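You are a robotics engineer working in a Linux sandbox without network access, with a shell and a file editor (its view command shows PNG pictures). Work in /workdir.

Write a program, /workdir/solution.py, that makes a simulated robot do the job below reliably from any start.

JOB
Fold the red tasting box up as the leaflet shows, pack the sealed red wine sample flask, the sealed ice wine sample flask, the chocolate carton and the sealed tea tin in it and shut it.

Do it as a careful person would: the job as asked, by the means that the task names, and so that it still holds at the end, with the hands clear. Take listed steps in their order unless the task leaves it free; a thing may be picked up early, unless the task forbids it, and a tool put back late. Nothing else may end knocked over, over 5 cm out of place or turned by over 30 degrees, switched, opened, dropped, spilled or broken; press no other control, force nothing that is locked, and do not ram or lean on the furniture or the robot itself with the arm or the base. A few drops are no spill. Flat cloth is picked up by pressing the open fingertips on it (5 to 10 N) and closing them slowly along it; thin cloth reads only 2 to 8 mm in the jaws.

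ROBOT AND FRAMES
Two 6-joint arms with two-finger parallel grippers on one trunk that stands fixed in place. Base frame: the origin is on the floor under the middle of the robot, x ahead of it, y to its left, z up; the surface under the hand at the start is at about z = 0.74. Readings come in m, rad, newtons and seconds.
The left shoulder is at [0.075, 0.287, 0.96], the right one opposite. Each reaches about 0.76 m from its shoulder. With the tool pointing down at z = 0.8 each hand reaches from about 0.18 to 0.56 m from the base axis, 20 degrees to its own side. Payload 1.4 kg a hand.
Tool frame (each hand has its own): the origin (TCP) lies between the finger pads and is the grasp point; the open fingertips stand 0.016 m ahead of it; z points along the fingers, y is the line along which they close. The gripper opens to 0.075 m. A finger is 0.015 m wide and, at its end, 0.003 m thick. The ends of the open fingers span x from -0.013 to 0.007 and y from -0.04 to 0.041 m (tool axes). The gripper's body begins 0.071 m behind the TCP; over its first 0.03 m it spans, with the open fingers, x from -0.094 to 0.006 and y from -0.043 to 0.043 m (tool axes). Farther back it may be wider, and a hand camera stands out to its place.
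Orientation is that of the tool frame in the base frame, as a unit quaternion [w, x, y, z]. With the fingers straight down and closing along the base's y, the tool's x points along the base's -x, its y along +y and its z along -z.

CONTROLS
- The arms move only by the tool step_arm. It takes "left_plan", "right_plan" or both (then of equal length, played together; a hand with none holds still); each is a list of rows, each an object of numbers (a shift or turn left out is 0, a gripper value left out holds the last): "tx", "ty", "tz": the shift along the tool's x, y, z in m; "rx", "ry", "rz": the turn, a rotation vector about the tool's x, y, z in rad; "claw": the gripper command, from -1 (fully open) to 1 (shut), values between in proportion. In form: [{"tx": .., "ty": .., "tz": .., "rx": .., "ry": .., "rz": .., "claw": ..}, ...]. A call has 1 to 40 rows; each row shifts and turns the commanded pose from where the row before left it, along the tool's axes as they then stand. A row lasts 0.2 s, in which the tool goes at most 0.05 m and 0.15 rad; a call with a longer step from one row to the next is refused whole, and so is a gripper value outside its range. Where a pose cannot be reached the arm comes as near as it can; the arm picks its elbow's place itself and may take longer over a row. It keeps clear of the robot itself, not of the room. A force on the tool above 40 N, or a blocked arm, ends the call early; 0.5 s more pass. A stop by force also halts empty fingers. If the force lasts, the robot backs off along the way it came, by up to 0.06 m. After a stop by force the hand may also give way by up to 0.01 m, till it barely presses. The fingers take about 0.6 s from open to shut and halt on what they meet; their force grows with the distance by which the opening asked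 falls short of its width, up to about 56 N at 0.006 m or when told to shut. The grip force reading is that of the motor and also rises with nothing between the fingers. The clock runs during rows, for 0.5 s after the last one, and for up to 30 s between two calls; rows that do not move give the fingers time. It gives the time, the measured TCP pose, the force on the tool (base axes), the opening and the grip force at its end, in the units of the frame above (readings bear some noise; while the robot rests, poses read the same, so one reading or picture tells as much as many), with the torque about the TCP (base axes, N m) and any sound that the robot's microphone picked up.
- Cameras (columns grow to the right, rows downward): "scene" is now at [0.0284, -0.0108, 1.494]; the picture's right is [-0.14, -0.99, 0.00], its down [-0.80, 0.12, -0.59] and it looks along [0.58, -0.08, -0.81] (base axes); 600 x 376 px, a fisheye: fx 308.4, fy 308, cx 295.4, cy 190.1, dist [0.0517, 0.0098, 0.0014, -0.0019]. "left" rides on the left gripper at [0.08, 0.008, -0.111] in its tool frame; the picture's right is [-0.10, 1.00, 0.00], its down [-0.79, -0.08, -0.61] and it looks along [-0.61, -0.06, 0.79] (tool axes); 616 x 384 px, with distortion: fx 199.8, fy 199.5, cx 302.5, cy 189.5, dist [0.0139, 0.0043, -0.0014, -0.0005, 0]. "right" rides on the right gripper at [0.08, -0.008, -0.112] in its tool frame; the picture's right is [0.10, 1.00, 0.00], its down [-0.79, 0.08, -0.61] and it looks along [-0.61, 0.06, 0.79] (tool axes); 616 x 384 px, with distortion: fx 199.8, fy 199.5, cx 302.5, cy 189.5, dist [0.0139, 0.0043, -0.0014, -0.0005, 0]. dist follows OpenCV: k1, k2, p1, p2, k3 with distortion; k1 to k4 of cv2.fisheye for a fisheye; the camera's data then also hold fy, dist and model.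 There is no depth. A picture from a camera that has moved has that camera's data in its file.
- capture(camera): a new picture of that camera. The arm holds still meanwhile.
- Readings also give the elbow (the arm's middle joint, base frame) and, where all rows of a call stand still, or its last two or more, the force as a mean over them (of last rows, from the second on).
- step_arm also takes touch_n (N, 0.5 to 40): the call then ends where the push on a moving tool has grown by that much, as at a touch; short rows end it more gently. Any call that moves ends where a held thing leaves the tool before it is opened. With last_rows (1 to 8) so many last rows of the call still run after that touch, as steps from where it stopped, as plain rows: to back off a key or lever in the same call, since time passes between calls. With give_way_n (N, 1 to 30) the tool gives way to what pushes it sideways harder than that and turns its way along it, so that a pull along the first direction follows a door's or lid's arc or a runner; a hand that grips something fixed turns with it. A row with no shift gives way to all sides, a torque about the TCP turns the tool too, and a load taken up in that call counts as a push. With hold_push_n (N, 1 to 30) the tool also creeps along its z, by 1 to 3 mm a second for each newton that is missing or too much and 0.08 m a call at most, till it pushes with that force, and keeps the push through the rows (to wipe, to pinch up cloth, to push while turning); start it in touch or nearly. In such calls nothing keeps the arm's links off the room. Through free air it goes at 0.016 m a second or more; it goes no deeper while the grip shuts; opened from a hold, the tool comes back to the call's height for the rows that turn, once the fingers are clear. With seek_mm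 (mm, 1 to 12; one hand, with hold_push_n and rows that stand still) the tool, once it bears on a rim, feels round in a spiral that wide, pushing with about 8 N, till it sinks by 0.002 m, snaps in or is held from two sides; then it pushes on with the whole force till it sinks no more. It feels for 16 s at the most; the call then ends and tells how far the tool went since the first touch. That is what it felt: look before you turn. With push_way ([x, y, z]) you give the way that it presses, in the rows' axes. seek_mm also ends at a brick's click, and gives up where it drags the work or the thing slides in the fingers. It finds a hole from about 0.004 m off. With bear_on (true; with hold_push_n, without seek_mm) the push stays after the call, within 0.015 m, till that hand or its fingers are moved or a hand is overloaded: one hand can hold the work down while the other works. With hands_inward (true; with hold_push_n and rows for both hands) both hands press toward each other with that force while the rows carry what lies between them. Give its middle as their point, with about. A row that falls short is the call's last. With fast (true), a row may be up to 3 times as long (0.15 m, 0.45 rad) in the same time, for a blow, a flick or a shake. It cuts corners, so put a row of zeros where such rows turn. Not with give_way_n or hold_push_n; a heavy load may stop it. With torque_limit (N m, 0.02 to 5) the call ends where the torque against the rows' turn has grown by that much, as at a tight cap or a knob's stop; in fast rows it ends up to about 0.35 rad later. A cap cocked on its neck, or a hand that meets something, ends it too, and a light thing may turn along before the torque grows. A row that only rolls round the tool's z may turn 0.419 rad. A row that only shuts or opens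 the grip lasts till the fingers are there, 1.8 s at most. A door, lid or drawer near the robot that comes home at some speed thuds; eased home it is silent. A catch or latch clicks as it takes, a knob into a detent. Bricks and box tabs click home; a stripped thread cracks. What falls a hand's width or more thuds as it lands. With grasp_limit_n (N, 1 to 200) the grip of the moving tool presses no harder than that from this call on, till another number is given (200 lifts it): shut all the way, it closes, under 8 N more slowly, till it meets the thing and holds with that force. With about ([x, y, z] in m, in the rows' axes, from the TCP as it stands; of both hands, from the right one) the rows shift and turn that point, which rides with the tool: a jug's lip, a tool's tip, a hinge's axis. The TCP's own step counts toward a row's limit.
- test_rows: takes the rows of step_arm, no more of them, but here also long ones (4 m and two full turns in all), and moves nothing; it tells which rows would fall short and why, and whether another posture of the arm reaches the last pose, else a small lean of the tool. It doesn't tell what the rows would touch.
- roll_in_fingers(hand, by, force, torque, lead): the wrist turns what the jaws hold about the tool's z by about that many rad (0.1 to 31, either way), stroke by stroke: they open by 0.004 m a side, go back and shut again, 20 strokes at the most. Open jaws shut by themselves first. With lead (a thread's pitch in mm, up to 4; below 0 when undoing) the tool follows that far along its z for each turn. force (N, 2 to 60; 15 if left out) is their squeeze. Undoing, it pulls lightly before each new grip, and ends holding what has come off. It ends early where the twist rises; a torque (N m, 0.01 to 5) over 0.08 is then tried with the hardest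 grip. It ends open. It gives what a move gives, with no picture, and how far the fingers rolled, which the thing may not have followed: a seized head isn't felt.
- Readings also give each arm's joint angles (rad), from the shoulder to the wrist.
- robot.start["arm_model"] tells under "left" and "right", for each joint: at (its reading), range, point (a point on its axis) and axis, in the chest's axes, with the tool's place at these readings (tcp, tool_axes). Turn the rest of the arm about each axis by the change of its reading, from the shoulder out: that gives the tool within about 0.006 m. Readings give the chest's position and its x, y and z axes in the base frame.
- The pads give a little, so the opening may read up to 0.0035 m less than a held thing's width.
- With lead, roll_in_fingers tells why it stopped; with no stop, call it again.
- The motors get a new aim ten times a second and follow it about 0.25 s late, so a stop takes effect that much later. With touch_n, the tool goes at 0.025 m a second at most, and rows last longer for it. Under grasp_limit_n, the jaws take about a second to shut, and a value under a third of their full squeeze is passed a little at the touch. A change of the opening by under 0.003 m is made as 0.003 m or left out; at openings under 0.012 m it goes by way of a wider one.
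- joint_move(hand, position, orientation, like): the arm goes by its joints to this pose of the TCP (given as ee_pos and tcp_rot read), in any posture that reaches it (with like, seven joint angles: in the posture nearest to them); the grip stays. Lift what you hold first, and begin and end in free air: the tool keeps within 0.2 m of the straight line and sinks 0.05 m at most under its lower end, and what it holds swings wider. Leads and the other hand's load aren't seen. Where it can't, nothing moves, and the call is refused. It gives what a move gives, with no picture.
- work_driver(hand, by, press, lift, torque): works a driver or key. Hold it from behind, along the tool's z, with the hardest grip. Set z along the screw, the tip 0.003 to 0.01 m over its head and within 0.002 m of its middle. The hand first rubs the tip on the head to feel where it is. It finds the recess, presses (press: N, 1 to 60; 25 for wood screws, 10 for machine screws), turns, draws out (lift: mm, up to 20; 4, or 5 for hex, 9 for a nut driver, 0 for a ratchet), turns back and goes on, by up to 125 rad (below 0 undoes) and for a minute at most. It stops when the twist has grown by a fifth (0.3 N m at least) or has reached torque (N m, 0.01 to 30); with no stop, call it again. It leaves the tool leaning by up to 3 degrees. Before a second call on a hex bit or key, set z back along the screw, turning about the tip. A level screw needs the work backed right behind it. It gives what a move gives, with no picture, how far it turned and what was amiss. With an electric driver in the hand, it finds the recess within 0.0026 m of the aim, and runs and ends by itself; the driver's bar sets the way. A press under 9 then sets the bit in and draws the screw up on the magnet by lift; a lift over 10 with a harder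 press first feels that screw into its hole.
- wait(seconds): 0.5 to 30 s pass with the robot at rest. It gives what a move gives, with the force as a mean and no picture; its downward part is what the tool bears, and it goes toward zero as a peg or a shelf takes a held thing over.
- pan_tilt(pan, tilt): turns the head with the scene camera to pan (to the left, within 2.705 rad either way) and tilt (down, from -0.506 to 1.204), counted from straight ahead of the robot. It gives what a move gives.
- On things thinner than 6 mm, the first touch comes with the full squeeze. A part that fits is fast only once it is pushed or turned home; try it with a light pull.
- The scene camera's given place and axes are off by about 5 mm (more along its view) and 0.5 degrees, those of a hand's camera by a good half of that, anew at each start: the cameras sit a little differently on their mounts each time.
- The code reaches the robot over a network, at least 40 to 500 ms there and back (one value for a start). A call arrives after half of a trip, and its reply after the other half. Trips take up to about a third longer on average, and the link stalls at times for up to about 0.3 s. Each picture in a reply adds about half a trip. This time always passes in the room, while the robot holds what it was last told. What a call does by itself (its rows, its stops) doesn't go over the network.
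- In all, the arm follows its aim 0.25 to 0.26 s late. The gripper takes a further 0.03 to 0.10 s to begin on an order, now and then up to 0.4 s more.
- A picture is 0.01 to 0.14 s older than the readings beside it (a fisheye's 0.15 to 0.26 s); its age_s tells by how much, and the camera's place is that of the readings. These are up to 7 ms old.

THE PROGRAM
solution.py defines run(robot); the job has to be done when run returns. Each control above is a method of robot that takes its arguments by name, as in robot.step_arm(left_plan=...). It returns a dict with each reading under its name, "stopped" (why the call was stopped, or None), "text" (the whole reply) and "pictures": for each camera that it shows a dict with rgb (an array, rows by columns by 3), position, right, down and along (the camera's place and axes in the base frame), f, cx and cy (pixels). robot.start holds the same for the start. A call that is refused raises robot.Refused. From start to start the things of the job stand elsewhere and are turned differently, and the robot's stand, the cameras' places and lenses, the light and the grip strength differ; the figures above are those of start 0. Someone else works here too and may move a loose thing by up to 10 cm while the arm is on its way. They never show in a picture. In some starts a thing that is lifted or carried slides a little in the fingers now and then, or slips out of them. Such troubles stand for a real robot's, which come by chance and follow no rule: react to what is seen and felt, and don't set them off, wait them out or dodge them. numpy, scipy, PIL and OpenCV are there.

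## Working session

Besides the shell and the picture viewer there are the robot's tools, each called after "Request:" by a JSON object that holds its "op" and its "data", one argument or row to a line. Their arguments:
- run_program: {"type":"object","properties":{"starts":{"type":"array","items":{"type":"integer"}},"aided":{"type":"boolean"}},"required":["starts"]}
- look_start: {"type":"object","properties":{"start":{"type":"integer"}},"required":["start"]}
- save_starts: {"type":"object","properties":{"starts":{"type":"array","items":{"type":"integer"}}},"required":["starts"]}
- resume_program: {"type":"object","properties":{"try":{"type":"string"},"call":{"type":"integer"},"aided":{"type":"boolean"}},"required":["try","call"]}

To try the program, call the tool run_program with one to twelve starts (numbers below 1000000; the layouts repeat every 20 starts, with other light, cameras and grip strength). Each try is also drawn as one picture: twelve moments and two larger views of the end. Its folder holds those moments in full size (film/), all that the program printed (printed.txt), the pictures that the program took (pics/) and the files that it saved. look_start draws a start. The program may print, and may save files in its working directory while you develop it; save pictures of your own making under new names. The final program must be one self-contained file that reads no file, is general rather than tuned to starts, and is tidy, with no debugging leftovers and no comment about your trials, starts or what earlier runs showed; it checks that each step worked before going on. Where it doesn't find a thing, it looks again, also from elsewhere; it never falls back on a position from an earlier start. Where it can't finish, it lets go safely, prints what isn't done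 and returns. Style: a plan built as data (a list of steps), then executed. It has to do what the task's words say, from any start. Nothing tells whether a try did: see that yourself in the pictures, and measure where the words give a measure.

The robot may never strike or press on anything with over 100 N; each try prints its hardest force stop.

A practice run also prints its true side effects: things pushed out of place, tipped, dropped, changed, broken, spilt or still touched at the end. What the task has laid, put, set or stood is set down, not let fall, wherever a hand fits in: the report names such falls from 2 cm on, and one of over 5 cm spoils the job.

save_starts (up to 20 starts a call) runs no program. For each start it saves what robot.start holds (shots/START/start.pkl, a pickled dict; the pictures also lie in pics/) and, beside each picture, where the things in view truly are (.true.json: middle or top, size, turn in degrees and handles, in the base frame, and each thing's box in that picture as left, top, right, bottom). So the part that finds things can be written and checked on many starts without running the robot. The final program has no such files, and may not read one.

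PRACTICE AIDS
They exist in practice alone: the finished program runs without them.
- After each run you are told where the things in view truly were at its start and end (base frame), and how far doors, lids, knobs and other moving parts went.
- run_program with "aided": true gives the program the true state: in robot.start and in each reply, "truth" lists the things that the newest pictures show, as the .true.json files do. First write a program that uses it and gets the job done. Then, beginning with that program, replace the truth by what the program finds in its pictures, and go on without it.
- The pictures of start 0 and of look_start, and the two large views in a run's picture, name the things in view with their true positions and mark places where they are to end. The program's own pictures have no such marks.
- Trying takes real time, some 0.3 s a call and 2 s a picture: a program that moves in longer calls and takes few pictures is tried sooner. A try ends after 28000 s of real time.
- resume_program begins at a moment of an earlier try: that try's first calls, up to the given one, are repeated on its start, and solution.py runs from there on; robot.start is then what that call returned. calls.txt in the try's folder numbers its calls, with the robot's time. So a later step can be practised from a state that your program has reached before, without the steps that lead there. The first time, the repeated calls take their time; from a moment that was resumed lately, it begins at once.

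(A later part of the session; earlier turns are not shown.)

```bash
cd /workdir && cat src/e_rig.py src/f_steps.py src/g_fold.py
```

```text
# ---------------------------------------------------------------- moving

# Where the fingertips are to be in the base frame, the grip's width (None: as it is), and the force and torque
# with which they are to press there.
Aim = namedtuple('Aim', 'tip R width wrench')
NO_PUSH = np.zeros(6)


def blend(a, b, part):
    return Aim(a.tip + (b.tip - a.tip) * part, a.R @ matrix(rotvec(a.R.T @ b.R) * part),
               a.width + (b.width - a.width) * part, a.wrench + (b.wrench - a.wrench) * part)


class Rig:
    """The robot, with what is known of its errors and of the box."""

    def __init__(self, robot):
        self.robot, self.reply = robot, robot.start
        self.arms = {h: Arm(robot.start['arm_model'][h], np.array(robot.start['chest position'])) for h in HANDS}
        self.belief = Belief(self.arms)
        self.bias = {h: np.zeros(6) for h in HANDS}
        self.command = {h: self.read(h) for h in HANDS}
        self.aim = {h: Aim(*self.tool(h), self.width(h), NO_PUSH) for h in HANDS}

    def call(self, control, **arguments):
        reply = getattr(self.robot, control)(**arguments)
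        if 'left_ee_pos' in reply:
            self.reply = reply
        return reply

    def read(self, hand):
        w, x, y, z = self.reply[hand + '_tcp_rot']
        R = Rotation.from_quat([x, y, z, w]).as_matrix()
        return 1000 * np.array(self.reply[hand + '_ee_pos']) + TIP * R[:, 2], R

    def q(self, hand):
        return self.arms[hand].solve(*self.read(hand), np.array(self.reply[hand + '_joint angles'])[JOINTS])[0]

    def width(self, hand):
        return 1000 * self.reply[hand + '_gripper_width']

    def tool(self, hand):
        return self.belief.tool(hand, self.q(hand))

    def at(self, hand, point=(0, 0, 0)):
        """Where a point of the tool, given from the tip, truly is in the box frame."""
        tip, R = self.tool(hand)
        return self.belief.in_box(tip + R @ point)

    def pose(self, place, R, width=None, point=(0, 0, 0), force=(0, 0, 0)):
        """The Aim that puts a point of the tool at a place and presses there, all given in the box frame."""
        origin, axes = self.belief.box
        lever, force = axes @ R @ point, axes @ force
        return Aim(origin + axes @ place - lever, axes @ R, width, np.r_[force, np.cross(lever, force)])

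    def route(self, paths, step, swing):
        """Cut the hands' paths into rows. Gives each hand's aims and commands, row by row."""
        aims, q = dict(self.aim), {h: self.q(h) for h in HANDS}
        balls = {h: self.belief.balls(h, q[h], aims[h].width) for h in HANDS}
        least_gap = min(3, clearance(*balls.values()) - 3)
        rows = {h: [] for h in paths}
        for k in range(max(map(len, paths.values()))):
            goals = {h: path[min(k, len(path) - 1)] for h, path in paths.items()}
            goals = {h: g._replace(width=aims[h].width) if g.width is None else g for h, g in goals.items()}
            count = int(np.ceil(max(max(norm(g.tip - aims[h].tip) / step, norm(rotvec(aims[h].R.T @ g.R)) / swing,
                                        norm((g.wrench - aims[h].wrench)[:3]) / 2.5, 1) for h, g in goals.items())))
            for i in range(count):
                for h, goal in goals.items():
                    aim, arm = blend(aims[h], goal, (i + 1) / count), self.arms[h]
                    q[h], miss = self.belief.joints(h, aim.tip, aim.R, q[h])
                    command = q[h] + self.bias[h] + arm.jacobian(q[h])[2].T @ aim.wrench / STIFFNESS
                    balls[h] = self.belief.balls(h, q[h], aim.width)
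                    if miss > 1 or arm.room(command) < 0.012 or shelf_clearance(balls[h]) < 3:
                        raise OutOfReach(f'the {h} hand cannot reach {self.belief.in_box(aim.tip).round()}')
                    rows[h].append((aim, arm.pose(command)[:2]))
                if clearance(*balls.values()) < least_gap:
                    raise OutOfReach('the hands would meet')
            aims.update(goals)
        return rows

    def go(self, paths, step=30, swing=0.11, **options):
        """Take each hand through its list of aims, both in step, by at most step (mm) and swing (rad) a row."""
        rows = self.route(paths, step, swing)
        while any(rows.values()):
            plans, command = {h + '_plan': [] for h in rows}, dict(self.command)
            for h in rows:
                for aim, (tip, R) in rows[h][:40]:
                    last_tip, last_R = command[h]
                    shift = (tip - last_tip - TIP * (R - last_R)[:, 2]) @ last_R / 1000
                    values = [*shift, *rotvec(last_R.T @ R), np.clip(1 - 2 * aim.width / OPEN, -1, 1)]
                    plans[h + '_plan'].append(dict(zip(('tx', 'ty', 'tz', 'rx', 'ry', 'rz', 'claw'), map(float, values))))
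                    command[h] = tip, R
            reply = self.call('step_arm', **plans, **options)
            self.command = command
            for h in rows:
                self.aim[h], rows[h] = rows[h][:40][-1][0], rows[h][40:]
            if reply['stopped'] or 'out of reach' in reply['text']:
                for h in HANDS if reply['stopped'] else rows:
                    self.command[h], self.aim[h] = self.read(h), Aim(*self.tool(h), self.aim[h].width, NO_PUSH)
                raise Failed(f"a move was cut short ({reply['stopped'] or 'out of reach'})")

    def settle(self, *hands, within=1.5, tries=2):
        """Work off what sag and friction leave between free hands and their aims."""
        for _ in range(tries):
            off = [h for h in hands if norm(self.tool(h)[0] - self.aim[h].tip) > within]
            if not off:
                return
            for h in off:
                q = self.q(h)
                wanted = self.belief.joints(h, self.aim[h].tip, self.aim[h].R, q)[0]
                self.bias[h] = np.clip(self.bias[h] + 0.8 * (wanted - q), -0.04, 0.04)
            self.go({h: [self.aim[h]] for h in off})

    def wait(self, seconds):
        self.call('wait', seconds=seconds)

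    def shoot(self, camera):
        picture = self.call('capture', camera=camera)['pictures'][camera]
        return Shot(camera, picture, {h: self.q(h) for h in HANDS}, {h: self.width(h) for h in HANDS})

    def learn(self, shot, radius=8):
        """Update the belief by a shot; the aims follow, so that the hands stay where they are."""
        q = {h: self.belief.joints(h, aim.tip, aim.R, self.q(h))[0] for h, aim in self.aim.items()}
        counts = self.belief.update(shot, radius)
        self.aim = {h: Aim(*self.belief.tool(h, q[h]), aim.width, aim.wrench) for h, aim in self.aim.items()}
        return counts

    def look(self, camera, radius=8):
        return self.learn(self.shoot(camera), radius)

    def posture(self, hand, aim):
        """The joint readings for an aim, the arm's balls there, and how freely it gets there (below 0: not at all)."""
        q, miss = self.belief.joints(hand, aim.tip, aim.R, self.arms[hand].posture(aim.tip, aim.R))
        balls = self.belief.balls(hand, q, aim.width or 0)
        return q, balls, -miss if miss > 1 else min(300 * (self.arms[hand].room(q) - 0.05), 2 * shelf_clearance(balls) - 8)

    def lifted(self, hand, aim, height):
        """An aim without its push and at least this high over the table, leaning if only that gets it there."""
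        aim = aim._replace(tip=vec(*aim.tip[:2], max(aim.tip[2], TABLE + height)), wrench=NO_PUSH)
        axis = np.cross(aim.tip - self.arms[hand].points[0], UP)
        leaning = (aim._replace(R=turn(axis / norm(axis), lean) @ aim.R) for lean in range(0, 31, 5))
        return next((a for a in leaning if self.posture(hand, a)[2] > 0), aim)

    def over(self, hand, goal, height, start=None):
        """A path up to this height, across as the joints take it, and down to the goal."""
        ends = [self.lifted(hand, aim, height) for aim in (start or self.aim[hand], goal)]
        a, b = (self.posture(hand, aim)[0] for aim in ends)
        between = [Aim(*self.belief.tool(hand, a + (b - a) * part), goal.width, NO_PUSH) for part in (1 / 3, 2 / 3)]
        return [ends[0], *(self.lifted(hand, aim, height - 10) for aim in between), ends[1], goal]

    def travel(self, goals, height=85):
        """Take the hands over the work to their goals: together, one after the other, or by way of their rests."""
        paths = {h: self.over(h, goal, height) for h, goal in goals.items()}
        choices = [paths] + [{h: path if h == first else path[:1] * 3 + path for h, path in paths.items()} for first in goals]
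        away = {h: self.over(h, rest(h), height) for h in goals}
        back = {h: self.over(h, goal, height, rest(h))[1:] for h, goal in goals.items()}
        for last in goals:
            choices.append({h: away[h] + away[h][-1:] * 3 + back[h] if h == last else path[:1] * 4 + path
                            for h, path in paths.items()})
        for choice in choices:
            try:
                return self.go(choice, step=40, swing=0.135)
            except OutOfReach as error:
                reason = error
        raise reason


def rest(hand):
    """Where a hand waits, out of the other one's way and out of the head camera's view of the box."""
    return Aim(vec(300, 430 * SIGN[hand], 930), down(-30 * SIGN[hand], -10), None, NO_PUSH)


# ---------------------------------------------------------------- getting ready

# Poses of the left hand (ahead of the box, to its side, height, yaw, pitch, roll) from which it looks at the blank.
LOOKOUTS = [(20, 170, 130, -45, -15, 0), (-30, 130, 70, 20, -25, 0), (90, 130, 60, -10, -5, -25),
            (30, 170, 60, -10, -15, 15), (20, 110, 60, -60, -35, 0), (-40, 140, 60, -90, -5, 20),
            (20, 140, 60, -100, -10, -12), (40, 140, 70, -135, -10, 15), (0, 150, 90, -60, -15, 0)]


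def park(rig, *hands, height=130):
    rig.travel({h: rest(h) for h in hands or HANDS}, height)


def calibrate(rig):
    """Find the blank, and learn from its outline where the hands truly are."""
    park(rig)
    rig.call('pan_tilt', pan=0, tilt=1.05)
    rig.wait(0.5)
    belief, shot = rig.belief, rig.shoot('scene')
    belief.assume(belief.PLACE, (400, 0, 0), 10)
    belief.search(shot, 240, range(-180, 180, 3))
    if not belief.update(shot, 8):
        raise Failed('the flat box is not to be seen')
    origin = np.clip(belief.box[0], (350, -70, TABLE), (400, 70, TABLE))
    for *place, yaw, pitch, roll in LOOKOUTS:
        try:
            rig.go({h: [Aim(origin + mirrored(h, place), mirrored(h, down(yaw, pitch, roll)), 0, NO_PUSH)] * 3
                    for h in HANDS}, swing=0.13)
        except OutOfReach as e:
            rig.say(e)
            continue
        for h in HANDS:
            rig.look(h, 28)


# ---------------------------------------------------------------- folding

class Hold:
    """A fingertip that keeps the box down, at that one of some places and in that posture in which it has
    most room beside the other hand's work."""

    def __init__(self, rig, hand, places, work):
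        self.rig, self.hand = rig, hand
        busy = np.vstack([rig.posture(OTHER[hand], aim)[1] for aim in work])

        def room(choice):
            _, balls, free = rig.posture(hand, rig.pose(*choice, 0))
            upper = rig.belief.in_box(balls[balls[:, 2] > TABLE + 25])
            return min(free, clearance(balls, busy), 3 * card_clearance(rig.belief.angles, upper) - 10)

        choices = [(vec(*place, 2), mirrored(hand, turn(U, roll) @ down(yaw, pitch)))
                   for place in places for yaw in (20, -15, -50, -90, -125) for pitch in (0, -20, -35) for roll in (0, -25)]
        self.place, self.R = max(choices, key=room)
        rig.say('hold', self.place, self.R[:, 0], self.R[:, 2], round(room((self.place, self.R))))
        self.spot = rig.pose(self.place, self.R, 0)
        self.above = rig.pose(self.place + 10 * UP, self.R, 0)

    def take(self, force):
        self.spot = self.rig.pose(self.place, self.R, 0)
        self.rig.go({self.hand: [self.press(0), self.press(force)]}, step=8)

    def press(self, force, against=(0, 0, 0)):
        return self.spot._replace(wrench=np.r_[self.rig.belief.box[1] @ against - force * UP, 0, 0, 0])


class Flap:
    """A flap that lies on the table, as worked on with the flat back of one hand's shut fingers."""

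    def __init__(self, rig, hand, creases, hinge, length, R):
        self.rig, self.hand, self.creases, self.hinge, self.length, self.R = rig, hand, creases, vec(*hinge, 0), length, R
        self.out = PANELS[creases[0]].out
        self.touch = -2 * np.sign(R[:, 1] @ self.out) * V + 6 * np.clip(-10 * R[2, 0], -1, 1) * U

    @property
    def angle(self):
        return sum(self.rig.belief.angles[crease] for crease in self.creases)

    def expect(self, angle, spread):
        for crease in self.creases:
            self.rig.belief.expect(crease, angle / len(self.creases), spread / len(self.creases))

    def ray(self, angle):
        return self.out * cos(angle) + UP * sin(angle)

    def pose(self, place, lean, force=(0, 0, 0), width=0):
        """The leading fingertip at a place given from the crease. The hand leans over the flap (below 0: away from
        it) by as nearly this angle as the arm can."""
        touch = self.touch + np.sign(self.touch[1]) * width / 2 * V
        for change in sorted(range(-12, 60, 3), key=abs):
            R = turn(np.cross(self.out, UP), lean + change) @ self.R
            aim = self.rig.pose(self.hinge + place, R, width, touch, force)
            if self.rig.posture(self.hand, aim)[2] > 0:
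                return aim
        raise OutOfReach(f'the {self.hand} hand cannot reach the {self.creases[-1]}')


def take_position(rig, flap, hold):
    """Hold the box down with one hand, bring the other beside the flap's edge and look."""
    beside = flap.pose(flap.out * (flap.length + 10) + 10 * UP, 15)
    rig.travel({flap.hand: beside, hold.hand: hold.above})
    rig.settle(*HANDS, within=2.5, tries=1)
    hold.take(12)
    rig.belief.loosen(2)
    rig.look(flap.hand)


def prise(rig, flap, hold, push=12):
    """Get a flap's edge off the table: press on it toward the crease and take it up by friction."""
    out, length = flap.out, flap.length
    for _ in range(5):
        if flap.angle > 9:
            return
        rig.go({flap.hand: [flap.pose(out * (length + 7) + 3 * UP, 15), flap.pose(out * (length + 5), 15, -2 * UP),
                            flap.pose(out * length, 15, -3 * out - 2 * UP), flap.pose(out * length, 15, -push * out - 2 * UP)],
                hold.hand: [hold.press(14)] * 3 + [hold.press(14, 0.7 * push * out)]}, step=5)
        arc = [(0, 1), (3, 1), (7, 1), (12, 1), (19, 1), (28, 0.95), (38, 0.9), (48, 0.8), (58, 0.6)]
        rig.go({flap.hand: [flap.pose(length * flap.ray(a), 15 + 0.15 * a,
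                                      min(2.5, 1 + 0.3 * a) * flap.ray(a + 90) - push * part * flap.ray(a)) for a, part in arc],
                hold.hand: [hold.press(14, 0.7 * push * part * cos(a) * out) for a, part in arc]}, step=20)
        rig.go({flap.hand: [flap.pose((length + 9) * flap.ray(42), 15), flap.pose(out * (length + 10) + 14 * UP, 15)],
                hold.hand: [hold.press(10)]})
        flap.expect(16, 12)
        rig.belief.loosen(2)
        rig.look(flap.hand, 12)
        rig.look(hold.hand, 8)
        rig.tell('prise')
    raise Failed(f'the {flap.creases[-1]} does not come off the table')


def overfold(rig, flap, hold, to, seconds):
    """Go under a raised flap, bend it this far over and keep it there while the crease sets."""
    length, start = flap.length, flap.angle

    def under(angle, push):
        lean = np.interp(angle, [10, 50], [-10, -30])
        place = length * flap.ray(angle) - 13 * flap.ray(max(angle, 85 + lean))
        return flap.pose(vec(*place[:2], max(place[2], 0) + 1), lean, push * flap.ray(min(angle + 90, max(angle + 90, 150))))

    first = under(start, 0)
    path = [first._replace(tip=first.tip + rig.belief.box[1] @ flap.out * 9)]
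    path += [under(a, np.interp(a, [start, start + 25], [1, 2.5])) for a in np.linspace(start, to, 10)]
    rig.go({flap.hand: path + [under(to, 4)], hold.hand: [hold.press(10)]}, step=13)
    rig.wait(seconds)
    rig.go({flap.hand: [flap.pose((length - 10) * flap.ray(a), -30) for a in (to - 25, 100, 60)]}, step=20)
    flap.expect(0.6 * to, 8)


def raise_side(rig, hand):
    s = SIGN[hand]
    flap = Flap(rig, hand, [hand + ' side'], (0, 106 * s), 51, down())
    hold = Hold(rig, OTHER[hand], [(10, -38 * s), (10, -20 * s)], [flap.pose(35 * flap.ray(70), 25), flap.pose(38 * flap.ray(145), -30)])
    take_position(rig, flap, hold)
    prise(rig, flap, hold)
    overfold(rig, flap, hold, 143, 6)
    rig.look(hand)
    rig.tell('side')


def fold_ear(rig, hand, end):
    """Pinch an ear and turn it in as far as the wrist goes. Its side is kept short of upright, or the ear would jam."""
    s, e, side, ear = SIGN[hand], {'front': -1, 'back': 1}[end], hand + ' side', f'{hand} {end} ear'
    start = rig.belief.angles[ear]

    def grip(way, angle, width=0, lift=0):
        R, shift = placed({side: min(rig.belief.angles[side], 84), ear: angle})[ear]
        return rig.pose(R @ vec(e * 104, s * (132 + lift), 0) + shift, R @ turn(U, -90 * s) @ down(*way), width)

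    def farthest(way):
        angle = start
        while angle < 150 and rig.posture(hand, grip(way, angle))[2] > 0:
            angle += 3
        return angle - 3

    way = max(((yaw, pitch) for pitch in (0, -8, 8, -16) for yaw in (0, 180)), key=farthest)
    most = farthest(way)
    rig.say(ear, way, most)
    stroke = [grip(way, a) for a in np.linspace(start, most, int((most - start) / 7) + 2)]
    hold = Hold(rig, OTHER[hand], [(190, -50 * s)], stroke[::4])
    rig.travel({hand: grip(way, start, 24, 32), hold.hand: hold.above})
    hold.take(6)
    rig.belief.loosen(3)
    rig.look(hand)
    rig.go({hand: [grip(way, start, 24, 20), grip(way, start, 24)]}, step=15)
    rig.settle(hand, within=2.5, tries=1)
    rig.go({hand: [grip(way, a) for a in [start] * 2 + [*np.arange(start, most, 7), most]]}, swing=0.135)
    if most > 120:
        rig.wait(5)
    back = 0.6 * most - (0 if most > 120 else 8)
    rig.go({hand: [grip(way, a) for a in np.arange(most, back, -7)] + [grip(way, back, 20)] * 3 + [grip(way, back, 20, 36)]}, swing=0.135)
    rig.belief.expect(ear, back, 8)
    rig.belief.loosen(3)
    rig.look(hand, 12)
    rig.tell(ear)


def roll_front(rig, hand):
    """Push the front wall up by the inner wall, roll that over the ears with one finger while the other backs
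    the front wall, and pinch the two together till the tabs are home."""
    s = SIGN[hand]
    flap = Flap(rig, hand, ['wall top', 'inner wall'], (-119, 20 * s), 52.5, mirrored(hand, down(-90, -12)))
    if flap.angle < 9:
        hold = Hold(rig, OTHER[hand], [(100, 15 * s), (150, 15 * s)], [flap.pose(45 * flap.ray(60), 30)])
        take_position(rig, flap, hold)
        prise(rig, flap, hold)

    def at(wall, roll, lean, width, push):
        R, shift = placed({'front wall': wall, 'wall top': roll / 2, 'inner wall': roll / 2})['inner wall']
        edge = R @ vec(-171.5, 0, -1.5) + shift - vec(-119, 0, 0)
        place = edge - min(22, 1.05 * (edge[2] - 1)) * flap.ray(max(wall + roll, 85 + lean)) if wall < 45 else edge - 22 * flap.ray(wall + roll)
        return flap.pose(place, lean, push * U, width)

    wall, roll = rig.belief.angles['front wall'], flap.angle
    stages = [(wall, roll, -10, 0, 0), (wall + 10, roll + 12, -10, 0, 2), (25, 48, -15, 0, 2), (45, 58, -25, 20, 2), (62, 65, -30, 45, 2),
              (77, 70, -32, 55, 2), (90, 80, -28, 42, 2), (91, 100, -15, 36, 2), (91, 125, -5, 30, 2), (91, 150, 0, 20, 2),
              (91, 170, 0, 10, 1), (90, 178, 0, 0, 0)]
    path = [at(*stage) for stage in stages]
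    first = path[0]._replace(tip=path[0].tip + rig.belief.box[1] @ flap.out * 6)
    hold = Hold(rig, OTHER[hand], [(20, -20 * s), (20, -45 * s)], path)
    rig.go({hand: [first]})
    rig.travel({hold.hand: hold.above})
    hold.take(14)
    for k in (4, 7, 9, 11, 12):
        rig.go({hand: path[{4: 0, 7: 4, 9: 7, 11: 9, 12: 11}[k]:k]}, step=12)
        rig.shoot(hand)
    rig.wait(2)
    rig.go({hand: [rig.pose((-63, 20 * s, z), flap.R, 26) for z in (24, 24, 24, 75)]})
    rig.shoot(hand)
```

```bash
cd /workdir && cat dev/harness.py dev/e5.py dev/mk.py dev/dry.py dev/lib.py dev/pics.py dev/lay.py dev/t.py dev/prim.py; ls runs | tail -20
```

```text
import pickle, traceback
DRY=False
def I(v): return ','.join(str(int(round(x))) for x in v)
def AB(n): return ''.join(w[0] for w in n.replace('red tasting box ','').replace('lid wing','wing').replace('lid flap','tuck').split()).upper()
def tang(T): return ' '.join(sorted(f"{AB(t['name'])}={t['now']:.0f}" for t in T or [] if 'now' in t and abs(t['now'])>2))+''.join(f" B{I(np.array(t['centre'])*1000)},{t['yaw']+90:.0f},{t.get('tilt',0):.0f}" for t in T or [] if t['name']=='red tasting box')
class Dev(Rig):
    def __init__(s,robot):
        s.io=dict(out=open('out.txt','w'),log=[],states={},T=None)
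        if STATE:
            d=pickle.loads(STATE); A={}
            for h in HANDS: A[h]=Arm.__new__(Arm); A[h].__dict__.update(d['arms'][h])
            b=Belief(A); b.__dict__.update(d['belief']); d.update(arms=A,belief=b,aim={h:Aim(*a) for h,a in d['aim'].items()},robot=robot); s.__dict__.update(d)
        else: s.calls=0; Rig.__init__(s,robot)
    def mark(s):
        d={k:v for k,v in s.__dict__.items() if k not in('io','robot')}
        d.update(arms={h:a.__dict__ for h,a in s.arms.items()},belief={k:v for k,v in s.belief.__dict__.items() if k!='arms'},aim={h:tuple(a) for h,a in s.aim.items()},reply={k:v for k,v in s.reply.items() if k not in('pictures','truth')})
        s.io['states'][s.calls]=pickle.dumps(d)
    def say(s,*a): print(*a,file=s.io['out'],flush=True)
    def call(s,control,**k):
        s.mark(); r=Rig.call(s,control,**k); s.calls+=1
        if r.get('truth'): s.io['T']=r['truth']
        extra=[(k,r[k]) for k in r if not any(x in k for x in ('allow','_ee_pos','_tcp_rot','contact_force','wrist_torque','gripper_width','finger_force','joint angles','_elbow','chest','head pan','mean force','stops so far')) and k not in ('stopped','text','time','truth','pictures')]
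        if extra: s.say(f'#{s.calls} !!',str(extra)[:200])
        return r
    def show(s,*hs,tag=''):
        o=f'#{s.calls} {tag}'
        for h in hs:
            t=s.at(h); o+=f" {h[0]} {I(t)} e {I(t-s.belief.in_box(s.aim[h].tip))} F {I(s.reply[h+'_contact_force'])} w{s.width(h):.0f}"
        s.say(o,'|',tang(s.io['T']))
    def go(s,paths,*a,**k):
        import sys
        try: Rig.go(s,paths,*a,**k)
        finally:
            f=sys._getframe(1)
            if f.f_code.co_name not in ('settle','calibrate','travel','take'): s.show(*paths,tag=f.f_code.co_name)
    def shoot(s,camera):
        sh=Rig.shoot(s,camera); s.io['log'].append(dict(call=s.calls,shot=(camera,sh.picture,sh.q,sh.widths),x=s.belief.x.copy(),P=s.belief.P.copy(),truth=s.io['T'])); return sh
    def look(s,camera,*a,**k):
        if DRY: s.calls+=1; return {n:(50,50) for n in PANELS}
        r=Rig.look(s,camera,*a,**k); s.io['log'][-1].update(x1=s.belief.x.copy(),counts=r)
        if not r: s.say(f'#{s.calls} look {camera} FAILED')
        return r
    def tell(s,tag=''):
        s.say(f"#{s.calls} [{tag}] t={s.reply['time']:.0f} est",' '.join(sorted(f'{AB(n)}={a:.0f}' for n,a in s.belief.angles.items() if abs(a)>2)),'B'+I(s.belief.x[Belief.PLACE]),'| true',tang(s.io['T']))
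    def cheat(s):
        for t in s.io['T'] or []:
            n=t['name'].replace('red tasting box ','').replace('lid wing','wing').replace('lid flap','tuck')
            if 'now' in t and n in CREASES: s.belief.expect(n,t['now'],2)
def run(robot):
    np.set_printoptions(suppress=True,linewidth=200,precision=2)
    g=Dev(robot)
    try: main(g)
    except Exception: g.say(f'#{g.calls}',' / '.join(l.strip() for l in traceback.format_exc().splitlines() if 'File' in l and 'line' in l)[-300:],traceback.format_exc().splitlines()[-1])
    g.mark(); pickle.dump(g.io['log'],open('log.pkl','wb')); pickle.dump(g.io['states'],open('states.pkl','wb'))
def main(g):
    roll_front(g,'left')
    g.shoot('right');g.shoot('scene')
# mk.py exp1,exp2 [RUN CALL]
import sys,pickle,glob
st=None
if len(sys.argv)>2: st=pickle.load(open(glob.glob(f'/workdir/runs/{sys.argv[2]}*/states.pkl')[0],'rb'))[int(sys.argv[3])]
rd=lambda n:open(f'/workdir/dev/{n}.py').read()
open('/workdir/solution.py','w').write(''.join(open(f).read() for f in sorted(glob.glob('/workdir/src/*.py')))+f'\nSTATE={st!r}\n'+rd('harness')+''.join(rd(n) for n in sys.argv[1].split(',')))
# kinematic dry run of solution.py: dry.py [start]
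import os,sys; os.makedirs('/tmp/dry',exist_ok=True); os.chdir('/tmp/dry')
exec(compile(open('/workdir/solution.py').read(),'solution.py','exec'))
DRY=True
class Fake:
    class Refused(Exception): pass
    def __init__(s,n):
        s.start=pickle.load(open(f'/workdir/shots/{n}/start.pkl','rb')); s.r={k:v for k,v in s.start.items() if k not in('arm_model',)}
        g=Dev(s); s.a=g.arms; s.c=dict(g.command); s.r.update(g.reply); s.r.update(stopped=None,text='')
    def step_arm(s,**k):
        for h in HANDS:
            if h+'_plan' not in k: continue
            p,R=s.c[h]; p=p-TIP*R[:,2]; q=np.array(s.r[h+'_joint angles'])[JOINTS]; n=len(k[h+'_plan'])
            for w in k[h+'_plan']:
                t=np.array([w['tx'],w['ty'],w['tz']]); r=[w['rx'],w['ry'],w['rz']]; assert norm(t)<=0.05 and norm(r)<=0.15,(t,r)
                p=p+R@t*1000; R=R@matrix(r); q=s.a[h].solve(p+TIP*R[:,2],R,q)[0]
            s.c[h]=(p+TIP*R[:,2],R); s.r.update({h+'_ee_pos':p/1000,h+'_tcp_rot':np.roll(Rotation.from_matrix(R).as_quat(),1),h+'_joint angles':np.insert(q,2,0),h+'_gripper_width':(1-w['claw'])*0.0375})
        s.r['time']+=0.2*n+0.7; return dict(s.r)
    def wait(s,seconds): s.r['time']+=seconds; return dict(s.r)
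    def pan_tilt(s,**k): return dict(s.r)
    def capture(s,camera): return dict(pictures=s.start['pictures'])
_go=Dev.go
def go(s,paths,*a,**k):
    _go(s,paths,*a,**k)
    for h in paths:
        q=s.belief.joints(h,*s.aim[h][:2],s.q(h))[0]; p,R=s.arms[h].pose(q)[:2]
        s.robot.r.update({h+'_ee_pos':(p-TIP*R[:,2])/1000,h+'_tcp_rot':np.roll(Rotation.from_matrix(R).as_quat(),1),h+'_joint angles':np.insert(q,2,0)})
    s.reply=dict(s.robot.r)
Dev.go=go
if __name__=='__main__':
  for n in sys.argv[1:] or [11]:
    f=Fake(n); t0=f.r['time']; run(f)
    print(n,''.join(l for l in open('out.txt') if '|' not in l),'sim s',round(f.r['time']-t0))
import glob,pickle,sys,json,time,copy
for _f in sorted(glob.glob('/workdir/src/*.py')): exec(compile(open(_f).read(),_f,'exec'))
np.set_printoptions(suppress=True,linewidth=200,precision=2)
def start(n): return pickle.load(open(f'/workdir/shots/{n}/start.pkl','rb'))
def truth(n):
    T={}
    for f in glob.glob(f'/workdir/shots/{n}/pics/*.true.json'):
        j=json.load(open(f))
        for t in (j if isinstance(j,list) else j.get('things',j)): T[t['name']]=t
    return T
def arms(st): return {h:Arm(st['arm_model'][h],np.array(st['chest position'])) for h in HANDS}
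def mkshot(cam,pic,read): return Shot(cam,pic,{h:np.array(read[h+'_joint angles'])[JOINTS] for h in HANDS},{h:1000*read[h+'_gripper_width'] for h in HANDS})
def total(r): return tuple(np.sum(list(r.values()),0).tolist())
def draw(b,shot,z=2,text=''):
    im=cv2.resize(np.ascontiguousarray(shot.picture['rgb'][...,::-1]),None,fx=z,fy=z,interpolation=cv2.INTER_CUBIC); v=b.view(shot)[0]; pl=placed(b.angles)
    T,S=(np.array(c)[RIM_PANEL] for c in zip(*pl.values())); P=np.einsum('nij,nj->ni',T,RIM)+S
    ok=(first_hit(pl,v.eye,P)>1-2/np.linalg.norm(P-v.eye,axis=1))&v.shows(P,b.in_box(shot.balls(b)))
    for p in v.project(P[ok]): cv2.circle(im,tuple(int(round(a*16)) for a in (p+.5)*z-.5),10,(0,255,0),-1,cv2.LINE_AA,4)
    if shot.camera!='scene': im=np.ascontiguousarray(im[::-1,::-1])
    cv2.putText(im,text,(4,16),0,0.5,(255,255,0),1); return im
def sheet(ims,cols,scale=1,name='/workdir/view/a.jpg'):
    H=max(i.shape[0] for i in ims); W=max(i.shape[1] for i in ims); ims=[np.pad(i,((0,H-i.shape[0]),(0,W-i.shape[1]),(0,0))) for i in ims]
    ims+=[ims[0]*0]*(-len(ims)%cols); S=np.vstack([np.hstack(ims[i:i+cols]) for i in range(0,len(ims),cols)])
    cv2.imwrite(name,cv2.resize(S,None,fx=scale,fy=scale,interpolation=cv2.INTER_AREA),[1,90])
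# pics.py RUN cols scale sel  (sel: python slice or list of call numbers)
exec(open('/workdir/dev/lib.py').read())
d=sorted(glob.glob(f'/workdir/runs/{sys.argv[1]}*/'))[-1]; L=pickle.load(open(d+'log.pkl','rb')); sel=sys.argv[4]
L=eval(f'L[{sel}]') if ':' in sel else [l for l in L if l['call'] in eval(f'[{sel}]')]
b=Belief(arms(start(11))); ims=[]
for l in L:
    b.x=l.get('x1',l['x']); sh=Shot(*l['shot']); t=f"#{l['call']} {sh.camera} {total(l['counts']) if l.get('counts') else ''}"
    if len(sys.argv)>5: b.x=b.x.copy(); b.x[61]+=5000
    ims.append(draw(b,sh,float(sys.argv[3]),t))
sheet(ims,int(sys.argv[2]))
import json,glob
for s in range(20):
    T={}
    for c in ['scene','left','right']:
        for t in json.load(open(f'shots/{s}/pics/000_{c}.true.json'))['things']: T[t['name']]=t
    out=f'{s:2d} '
    for n,k in [('red tasting box','box'),('sealed red wine sample flask','red'),('sealed ice wine sample flask','ice'),('chocolate carton','choc'),('sealed tea tin','tin')]:
        if n in T:
            t=T[n]; out+=f"{k} {t['centre'][:2]} {t['yaw']} {t['size'] if k=='box' else ''}| "
    print(out)
    print('     ',[ (n,T[n].get('size')) for n in T if 'moves' not in T[n]][1:], len(T))
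exec(open('/workdir/dev/lib.py').read())
ims=[]
for n in (17,0,6,16,9,15,13,5):
    st=start(n); b=Belief(arms(st)); b.x[b.PLACE]=[380,0,0]; S={c:mkshot(c,st['pictures'][c],st) for c in ('scene','left','right')}
    b.search(S['scene'],240,range(-180,180,3)); b.update(S['scene'],8); b.update(S['left'],28); b.update(S['right'],28)
    X,Y=np.mgrid[900:50:-2.5,450:-450:-2.9]; G=b.in_box(np.stack([X,Y,0*X+740],-1)); im=np.zeros(G.shape,np.float32)
    for c in ('left','right','scene'):
        v=b.view(S[c])[0]; ok=v.shows(G,b.in_box(S[c].balls(b))); im[ok]=sample(S[c].rgb,v.project(G))[ok]
    im=np.ascontiguousarray(im[...,::-1].astype(np.uint8))
    for x in (200,600,700,800): r=int((900-x)/2.5); im[r,::3]=(255,0,0); cv2.putText(im,str(x),(0,r),0,.35,(255,255,0))
    cv2.putText(im,str(n),(280,14),0,.5,(255,255,0)); ims.append(im)
sheet(ims,4)
class Hold:
    def __init__(s,rig,hand,place,R): s.rig,s.hand,s.place,s.R=rig,hand,vec(*place,2),R
    def above(s): return s.rig.pose(s.place+UP*7,s.R,0)
    def press(s,f=12,side=vec(0,0,0)): return s.rig.pose(s.place,s.R,0,force=side-f*UP)
class Flap:
    def __init__(s,rig,h,H,d,L,R0):
        s.rig,s.h,s.H,s.d,s.L,s.R0=rig,h,vec(*H,0),vec(*d,0),L,R0; s.ax=np.cross(s.d,UP)
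        s.at=-2*np.sign(R0[:,1]@s.d)*V+6*U*np.clip(-R0[2,0]*10,-1,1)
    def rad(s,a): return s.d*cos(a)+UP*sin(a)
    def P(s,p,lean,F=(0,0,0)): return s.rig.pose(s.H+p,turn(s.ax,lean)@s.R0,0,s.at,F)
def approach(g,f,hold):
    h,o=f.h,hold.hand
    g.go({h:g.over(h,f.P(f.d*(f.L+11)+UP*8,15)),o:g.over(o,hold.above())})
    g.settle(h,o,within=2.5,tries=1)
    g.go({o:[hold.press(0),hold.press(16)]},step=6)
    g.belief.loosen(2); g.look(h); g.go({h:[f.P(f.d*(f.L+9)+UP*5,15)]})
def lift(g,f,hold,top=72,F=9):
    h,o,d,L=f.h,hold.hand,f.d,f.L
    for k in range(4):
        g.settle(h,within=2.5)
        g.go({h:[f.P(d*(L+6),15,-2*UP),f.P(d*L,15,-3*d-2*UP),f.P(d*L,15,-F*d-2*UP)],o:[hold.press(16),hold.press(16),hold.press(16,d*F*0.7)]},step=5); g.show(h)
        A=[a for a in [0,3,7,12,19,28,38,48,60,72,84,96] if a<=top]
        g.go({h:[f.P(L*f.rad(a),15+a*0.15,-F*(1-a/240)*f.rad(a)+min(3,1+a*0.3)*f.rad(a+90)) for a in A],o:[hold.press(16,d*F*0.7*(1-a/120)) for a in A]},step=20); g.show(h)
        t=g.at(h,f.at)-f.H
        if np.hypot(t@d,t[2])>L-9: return
        g.say('lost')
        g.go({h:[f.P(d*(L+12)+UP*55,15),f.P(d*(L+11)+UP*6,15)],o:[hold.press(16)]})
    raise Failed('no lift')
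def overfold(g,f,hold,to,secs,back=30,ft=3.5):
    h,o,d,L=f.h,hold.hand,f.d,f.L; r=L-13
    g.go({h:[f.P((L+6)*f.rad(55),15),f.P(d*(L+8)+UP*30,-5),f.P(d*(L+3)+UP*13,-back)],o:[hold.press(10)]})
    path=[f.P(L*f.rad(a)-13*f.rad(75),-back,min(2.5,(a-33)*0.1)*f.rad(a+90)) for a in (33,47,61,75)]+[f.P(r*f.rad(a)+UP,-back,2.5*f.rad(a+90)) for a in np.linspace(75,to,6)[1:]]
    path.append(f.P(r*f.rad(to)+UP,-back,ft*f.rad(to+90)))
    g.go({h:path},step=12); g.wait(secs); g.show(h)
    g.go({h:[f.P((r+3)*f.rad(a),-back) for a in (to-25,100,45)]},step=20); g.show(h)
002_start1
003_start3
004_start3
005_start11
006_start11
007_start11
008_start11
009_start11
010_start11
011_start11
012_start11
013_start12
013_start16
013_start7
013_start8
014_start8
015_start8
```

```bash
cd /workdir && python3 dev/lay.py; ls runs/015_start8 | head -30; ls runs/015_start8/film; tail -20 runs/015_start8/calls.txt
```

```text
 0 box [0.298, -0.033] -76.0 [0.212, 0.129, 0.002]| red [0.347, 0.212] -92.0 | ice [0.459, 0.225] -176.0 | choc [0.3, -0.279] -158.0 | tin [0.535, -0.22] 14.0 | 
      [('sealed red wine sample flask', [0.04, 0.096, 0.021]), ('red tasting box inside', [0.186, 0.096]), ('sealed ice wine sample flask', [0.04, 0.096, 0.021]), ('chocolate carton', [0.045, 0.085, 0.02]), ('sealed tea tin', [0.05, 0.05, 0.022])] 16
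 1 box [0.452, -0.095] -100.0 [0.212, 0.129, 0.002]| red [0.329, 0.117] -95.0 | ice [0.548, 0.11] 118.0 | choc [0.534, -0.315] -83.0 | tin [0.347, -0.439] -121.0 | 
      [('sealed red wine sample flask', [0.04, 0.096, 0.021]), ('red tasting box inside', [0.186, 0.096]), ('sealed ice wine sample flask', [0.04, 0.096, 0.021]), ('chocolate carton', [0.045, 0.085, 0.02]), ('sealed tea tin', [0.05, 0.05, 0.022])] 16
 2 box [0.442, -0.083] -101.0 [0.212, 0.129, 0.002]| red [0.314, 0.188] -87.0 | ice [0.504, 0.173] -106.0 | choc [0.282, -0.258] -32.0 | tin [0.434, -0.36] 26.0 | 
      [('sealed red wine sample flask', [0.04, 0.096, 0.021]), ('red tasting box inside', [0.186, 0.096]), ('sealed ice wine sample flask', [0.04, 0.096, 0.021]), ('chocolate carton', [0.045, 0.085, 0.02]), ('sealed tea tin', [0.05, 0.05, 0.022])] 16
 3 box [0.403, -0.071] -90.0 [0.212, 0.129, 0.002]| red [0.303, 0.128] -93.0 | ice [0.475, 0.111] -92.0 | choc [0.332, -0.296] -80.0 | tin [0.489, -0.336] 147.0 | 
      [('sealed red wine sample flask', [0.04, 0.096, 0.021]), ('red tasting box inside', [0.186, 0.096]), ('sealed ice wine sample flask', [0.04, 0.096, 0.021]), ('chocolate carton', [0.045, 0.085, 0.02]), ('sealed tea tin', [0.05, 0.05, 0.022])] 16
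 4 box [0.413, 0.011] -126.0 [0.212, 0.129, 0.002]| red [0.3, 0.221] -103.0 | ice [0.526, 0.22] 100.0 | choc [0.332, -0.235] 172.0 | tin [0.466, -0.278] 133.0 | 
      [('sealed red wine sample flask', [0.04, 0.096, 0.021]), ('red tasting box inside', [0.186, 0.096]), ('sealed ice wine sample flask', [0.04, 0.096, 0.021]), ('chocolate carton', [0.045, 0.085, 0.02]), ('sealed tea tin', [0.05, 0.05, 0.022])] 16
 5 box [0.437, 0.126] -83.0 [0.212, 0.129, 0.002]| red [0.378, 0.318] -91.0 | ice [0.594, 0.33] -123.0 | choc [0.279, -0.176] -161.0 | tin [0.574, -0.07] -41.0 | 
      [('sealed red wine sample flask', [0.04, 0.096, 0.021]), ('red tasting box inside', [0.186, 0.096]), ('sealed ice wine sample flask', [0.04, 0.096, 0.021]), ('chocolate carton', [0.045, 0.085, 0.02]), ('sealed tea tin', [0.05, 0.05, 0.022])] 16
 6 box [0.326, 0.002] -119.0 [0.212, 0.129, 0.002]| red [0.252, 0.248] 88.0 | ice [0.465, 0.203] -108.0 | choc [0.349, -0.215] 106.0 | tin [0.463, -0.286] 23.0 | 
      [('sealed red wine sample flask', [0.04, 0.096, 0.021]), ('red tasting box inside', [0.186, 0.096]), ('sealed ice wine sample flask', [0.04, 0.096, 0.021]), ('chocolate carton', [0.045, 0.085, 0.02]), ('sealed tea tin', [0.05, 0.05, 0.022])] 16
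 7 box [0.406, 0.021] -109.0 [0.212, 0.129, 0.002]| red [0.313, 0.277] -99.0 | ice [0.493, 0.282] -98.0 | choc [0.307, -0.217] -22.0 | tin [0.498, -0.226] 124.0 | 
      [('sealed red wine sample flask', [0.04, 0.096, 0.021]), ('red tasting box inside', [0.186, 0.096]), ('sealed ice wine sample flask', [0.04, 0.096, 0.021]), ('chocolate carton', [0.045, 0.085, 0.02]), ('sealed tea tin', [0.05, 0.05, 0.022])] 16
 8 box [0.406, 0.012] -95.0 [0.212, 0.129, 0.002]| red [0.348, 0.291] -89.0 | ice [0.5, 0.269] -99.0 | choc [0.305, -0.2] 175.0 | tin [0.508, -0.208] 47.0 | 
      [('sealed red wine sample flask', [0.04, 0.096, 0.021]), ('red tasting box inside', [0.186, 0.096]), ('sealed ice wine sample flask', [0.04, 0.096, 0.021]), ('chocolate carton', [0.045, 0.085, 0.02]), ('sealed tea tin', [0.05, 0.05, 0.022])] 16
 9 box [0.367, -0.014] -103.0 [0.212, 0.129, 0.002]| red [0.255, 0.173] 97.0 | ice [0.482, 0.157] -87.0 | choc [0.426, -0.29] -12.0 | tin [0.237, -0.344] -166.0 | 
      [('sealed red wine sample flask', [0.04, 0.096, 0.021]), ('red tasting box inside', [0.186, 0.096]), ('sealed ice wine sample flask', [0.04, 0.096, 0.021]), ('chocolate carton', [0.045, 0.085, 0.02]), ('sealed tea tin', [0.05, 0.05, 0.022])] 16
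10 box [0.427, -0.125] -69.0 [0.212, 0.129, 0.002]| red [0.336, 0.11] -90.0 | ice [0.533, 0.137] 83.0 | choc [0.404, -0.379] -10.0 | tin [0.522, -0.326] 153.0 | 
      [('sealed red wine sample flask', [0.04, 0.096, 0.021]), ('red tasting box inside', [0.186, 0.096]), ('sealed ice wine sample flask', [0.04, 0.096, 0.021]), ('chocolate carton', [0.045, 0.085, 0.02]), ('sealed tea tin', [0.05, 0.05, 0.022])] 16
11 box [0.402, 0.047] -89.0 [0.212, 0.129, 0.002]| red [0.308, 0.283] -85.0 | ice [0.555, 0.259] -101.0 | choc [0.324, -0.217] 43.0 | tin [0.478, -0.19] 95.0 | 
      [('sealed red wine sample flask', [0.04, 0.096, 0.021]), ('red tasting box inside', [0.186, 0.096]), ('sealed ice wine sample flask', [0.04, 0.096, 0.021]), ('chocolate carton', [0.045, 0.085, 0.02]), ('sealed tea tin', [0.05, 0.05, 0.022])] 16
12 box [0.338, -0.012] -82.0 [0.212, 0.129, 0.002]| red [0.321, 0.216] -82.0 | ice [0.493, 0.22] -78.0 | choc [0.377, -0.298] -161.0 | tin [0.555, -0.214] 147.0 | 
      [('sealed red wine sample flask', [0.04, 0.096, 0.021]), ('red tasting box inside', [0.186, 0.096]), ('sealed ice wine sample flask', [0.04, 0.096, 0.021]), ('chocolate carton', [0.045, 0.085, 0.02]), ('sealed tea tin', [0.05, 0.05, 0.022])] 16
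13 box [0.441, -0.067] -57.0 [0.212, 0.129, 0.002]| red [0.291, 0.151] -84.0 | ice [0.463, 0.182] -120.0 | choc [0.388, -0.386] -143.0 | tin [0.483, -0.329] 63.0 | 
      [('sealed red wine sample flask', [0.04, 0.096, 0.021]), ('red tasting box inside', [0.186, 0.096]), ('sealed ice wine sample flask', [0.04, 0.096, 0.021]), ('chocolate carton', [0.045, 0.085, 0.02]), ('sealed tea tin', [0.05, 0.05, 0.022])] 16
14 box [0.43, 0.129] -115.0 [0.212, 0.129, 0.002]| red [0.359, 0.327] 158.0 | ice [0.491, 0.336] -90.0 | choc [0.321, -0.166] 57.0 | tin [0.443, -0.15] -154.0 | 
      [('sealed red wine sample flask', [0.04, 0.096, 0.021]), ('red tasting box inside', [0.186, 0.096]), ('sealed ice wine sample flask', [0.04, 0.096, 0.021]), ('chocolate carton', [0.045, 0.085, 0.02]), ('sealed tea tin', [0.05, 0.05, 0.022])] 16
15 box [0.419, 0.036] -60.0 [0.212, 0.129, 0.002]| red [0.332, 0.222] -106.0 | ice [0.575, 0.229] 56.0 | choc [0.321, -0.226] -74.0 | tin [0.532, -0.276] 152.0 | 
      [('sealed red wine sample flask', [0.04, 0.096, 0.021]), ('red tasting box inside', [0.186, 0.096]), ('sealed ice wine sample flask', [0.04, 0.096, 0.021]), ('chocolate carton', [0.045, 0.085, 0.02]), ('sealed tea tin', [0.05, 0.05, 0.022])] 16
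16 box [0.338, -0.015] -95.0 [0.212, 0.129, 0.002]| red [0.312, 0.226] 146.0 | ice [0.506, 0.222] -106.0 | choc [0.28, -0.269] 10.0 | tin [0.49, -0.231] 15.0 | 
      [('sealed red wine sample flask', [0.04, 0.096, 0.021]), ('red tasting box inside', [0.186, 0.096]), ('sealed ice wine sample flask', [0.04, 0.096, 0.021]), ('chocolate carton', [0.045, 0.085, 0.02]), ('sealed tea tin', [0.05, 0.05, 0.022])] 16
17 box [0.275, 0.065] -84.0 [0.212, 0.129, 0.002]| red [0.259, 0.289] -95.0 | ice [0.458, 0.313] -57.0 | choc [0.422, -0.259] 121.0 | tin [0.232, -0.154] -158.0 | 
      [('sealed red wine sample flask', [0.04, 0.096, 0.021]), ('red tasting box inside', [0.186, 0.096]), ('sealed ice wine sample flask', [0.04, 0.096, 0.021]), ('chocolate carton', [0.045, 0.085, 0.02]), ('sealed tea tin', [0.05, 0.05, 0.022])] 16
18 box [0.376, -0.075] -72.0 [0.212, 0.129, 0.002]| red [0.321, 0.165] -91.0 | ice [0.578, 0.168] -108.0 | choc [0.421, -0.334] -114.0 | tin [0.57, -0.267] -65.0 | 
      [('sealed red wine sample flask', [0.04, 0.096, 0.021]), ('red tasting box inside', [0.186, 0.096]), ('sealed ice wine sample flask', [0.04, 0.096, 0.021]), ('chocolate carton', [0.045, 0.085, 0.02]), ('sealed tea tin', [0.05, 0.05, 0.022])] 16
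19 box [0.449, -0.039] -116.0 [0.212, 0.129, 0.002]| red [0.289, 0.16] -73.0 | ice [0.484, 0.166] -108.0 | choc [0.383, -0.337] 176.0 | tin [0.511, -0.335] 56.0 | 
      [('sealed red wine sample flask', [0.04, 0.096, 0.021]), ('red tasting box inside', [0.186, 0.096]), ('sealed ice wine sample flask', [0.04, 0.096, 0.021]), ('chocolate carton', [0.045, 0.085, 0.02]), ('sealed tea tin', [0.05, 0.05, 0.022])] 16
calls.txt
film
film.png
log.pkl
out.txt
pics
printed.txt
solution.py
states.pkl
00_0s.png
01_17s.png
02_28s.png
03_50s.png
04_70s.png
05_80s.png
06_104s.png
07_124s.png
08_152s.png
09_183s.png
10_205s.png
11_221s.png
91 172.9 s step_arm
92 173.0 s capture
93 181.3 s step_arm
94 182.8 s step_arm
95 182.9 s capture
96 184.2 s step_arm
97 188.6 s step_arm
98 194.1 s wait
99 197.6 s step_arm
100 197.6 s capture
101 203.0 s step_arm
102 204.7 s step_arm
103 204.7 s capture
104 206.0 s step_arm
105 206.8 s step_arm
106 212.2 s step_arm
107 217.8 s wait
108 221.0 s step_arm
109 221.0 s capture
110 221.3 s capture
```

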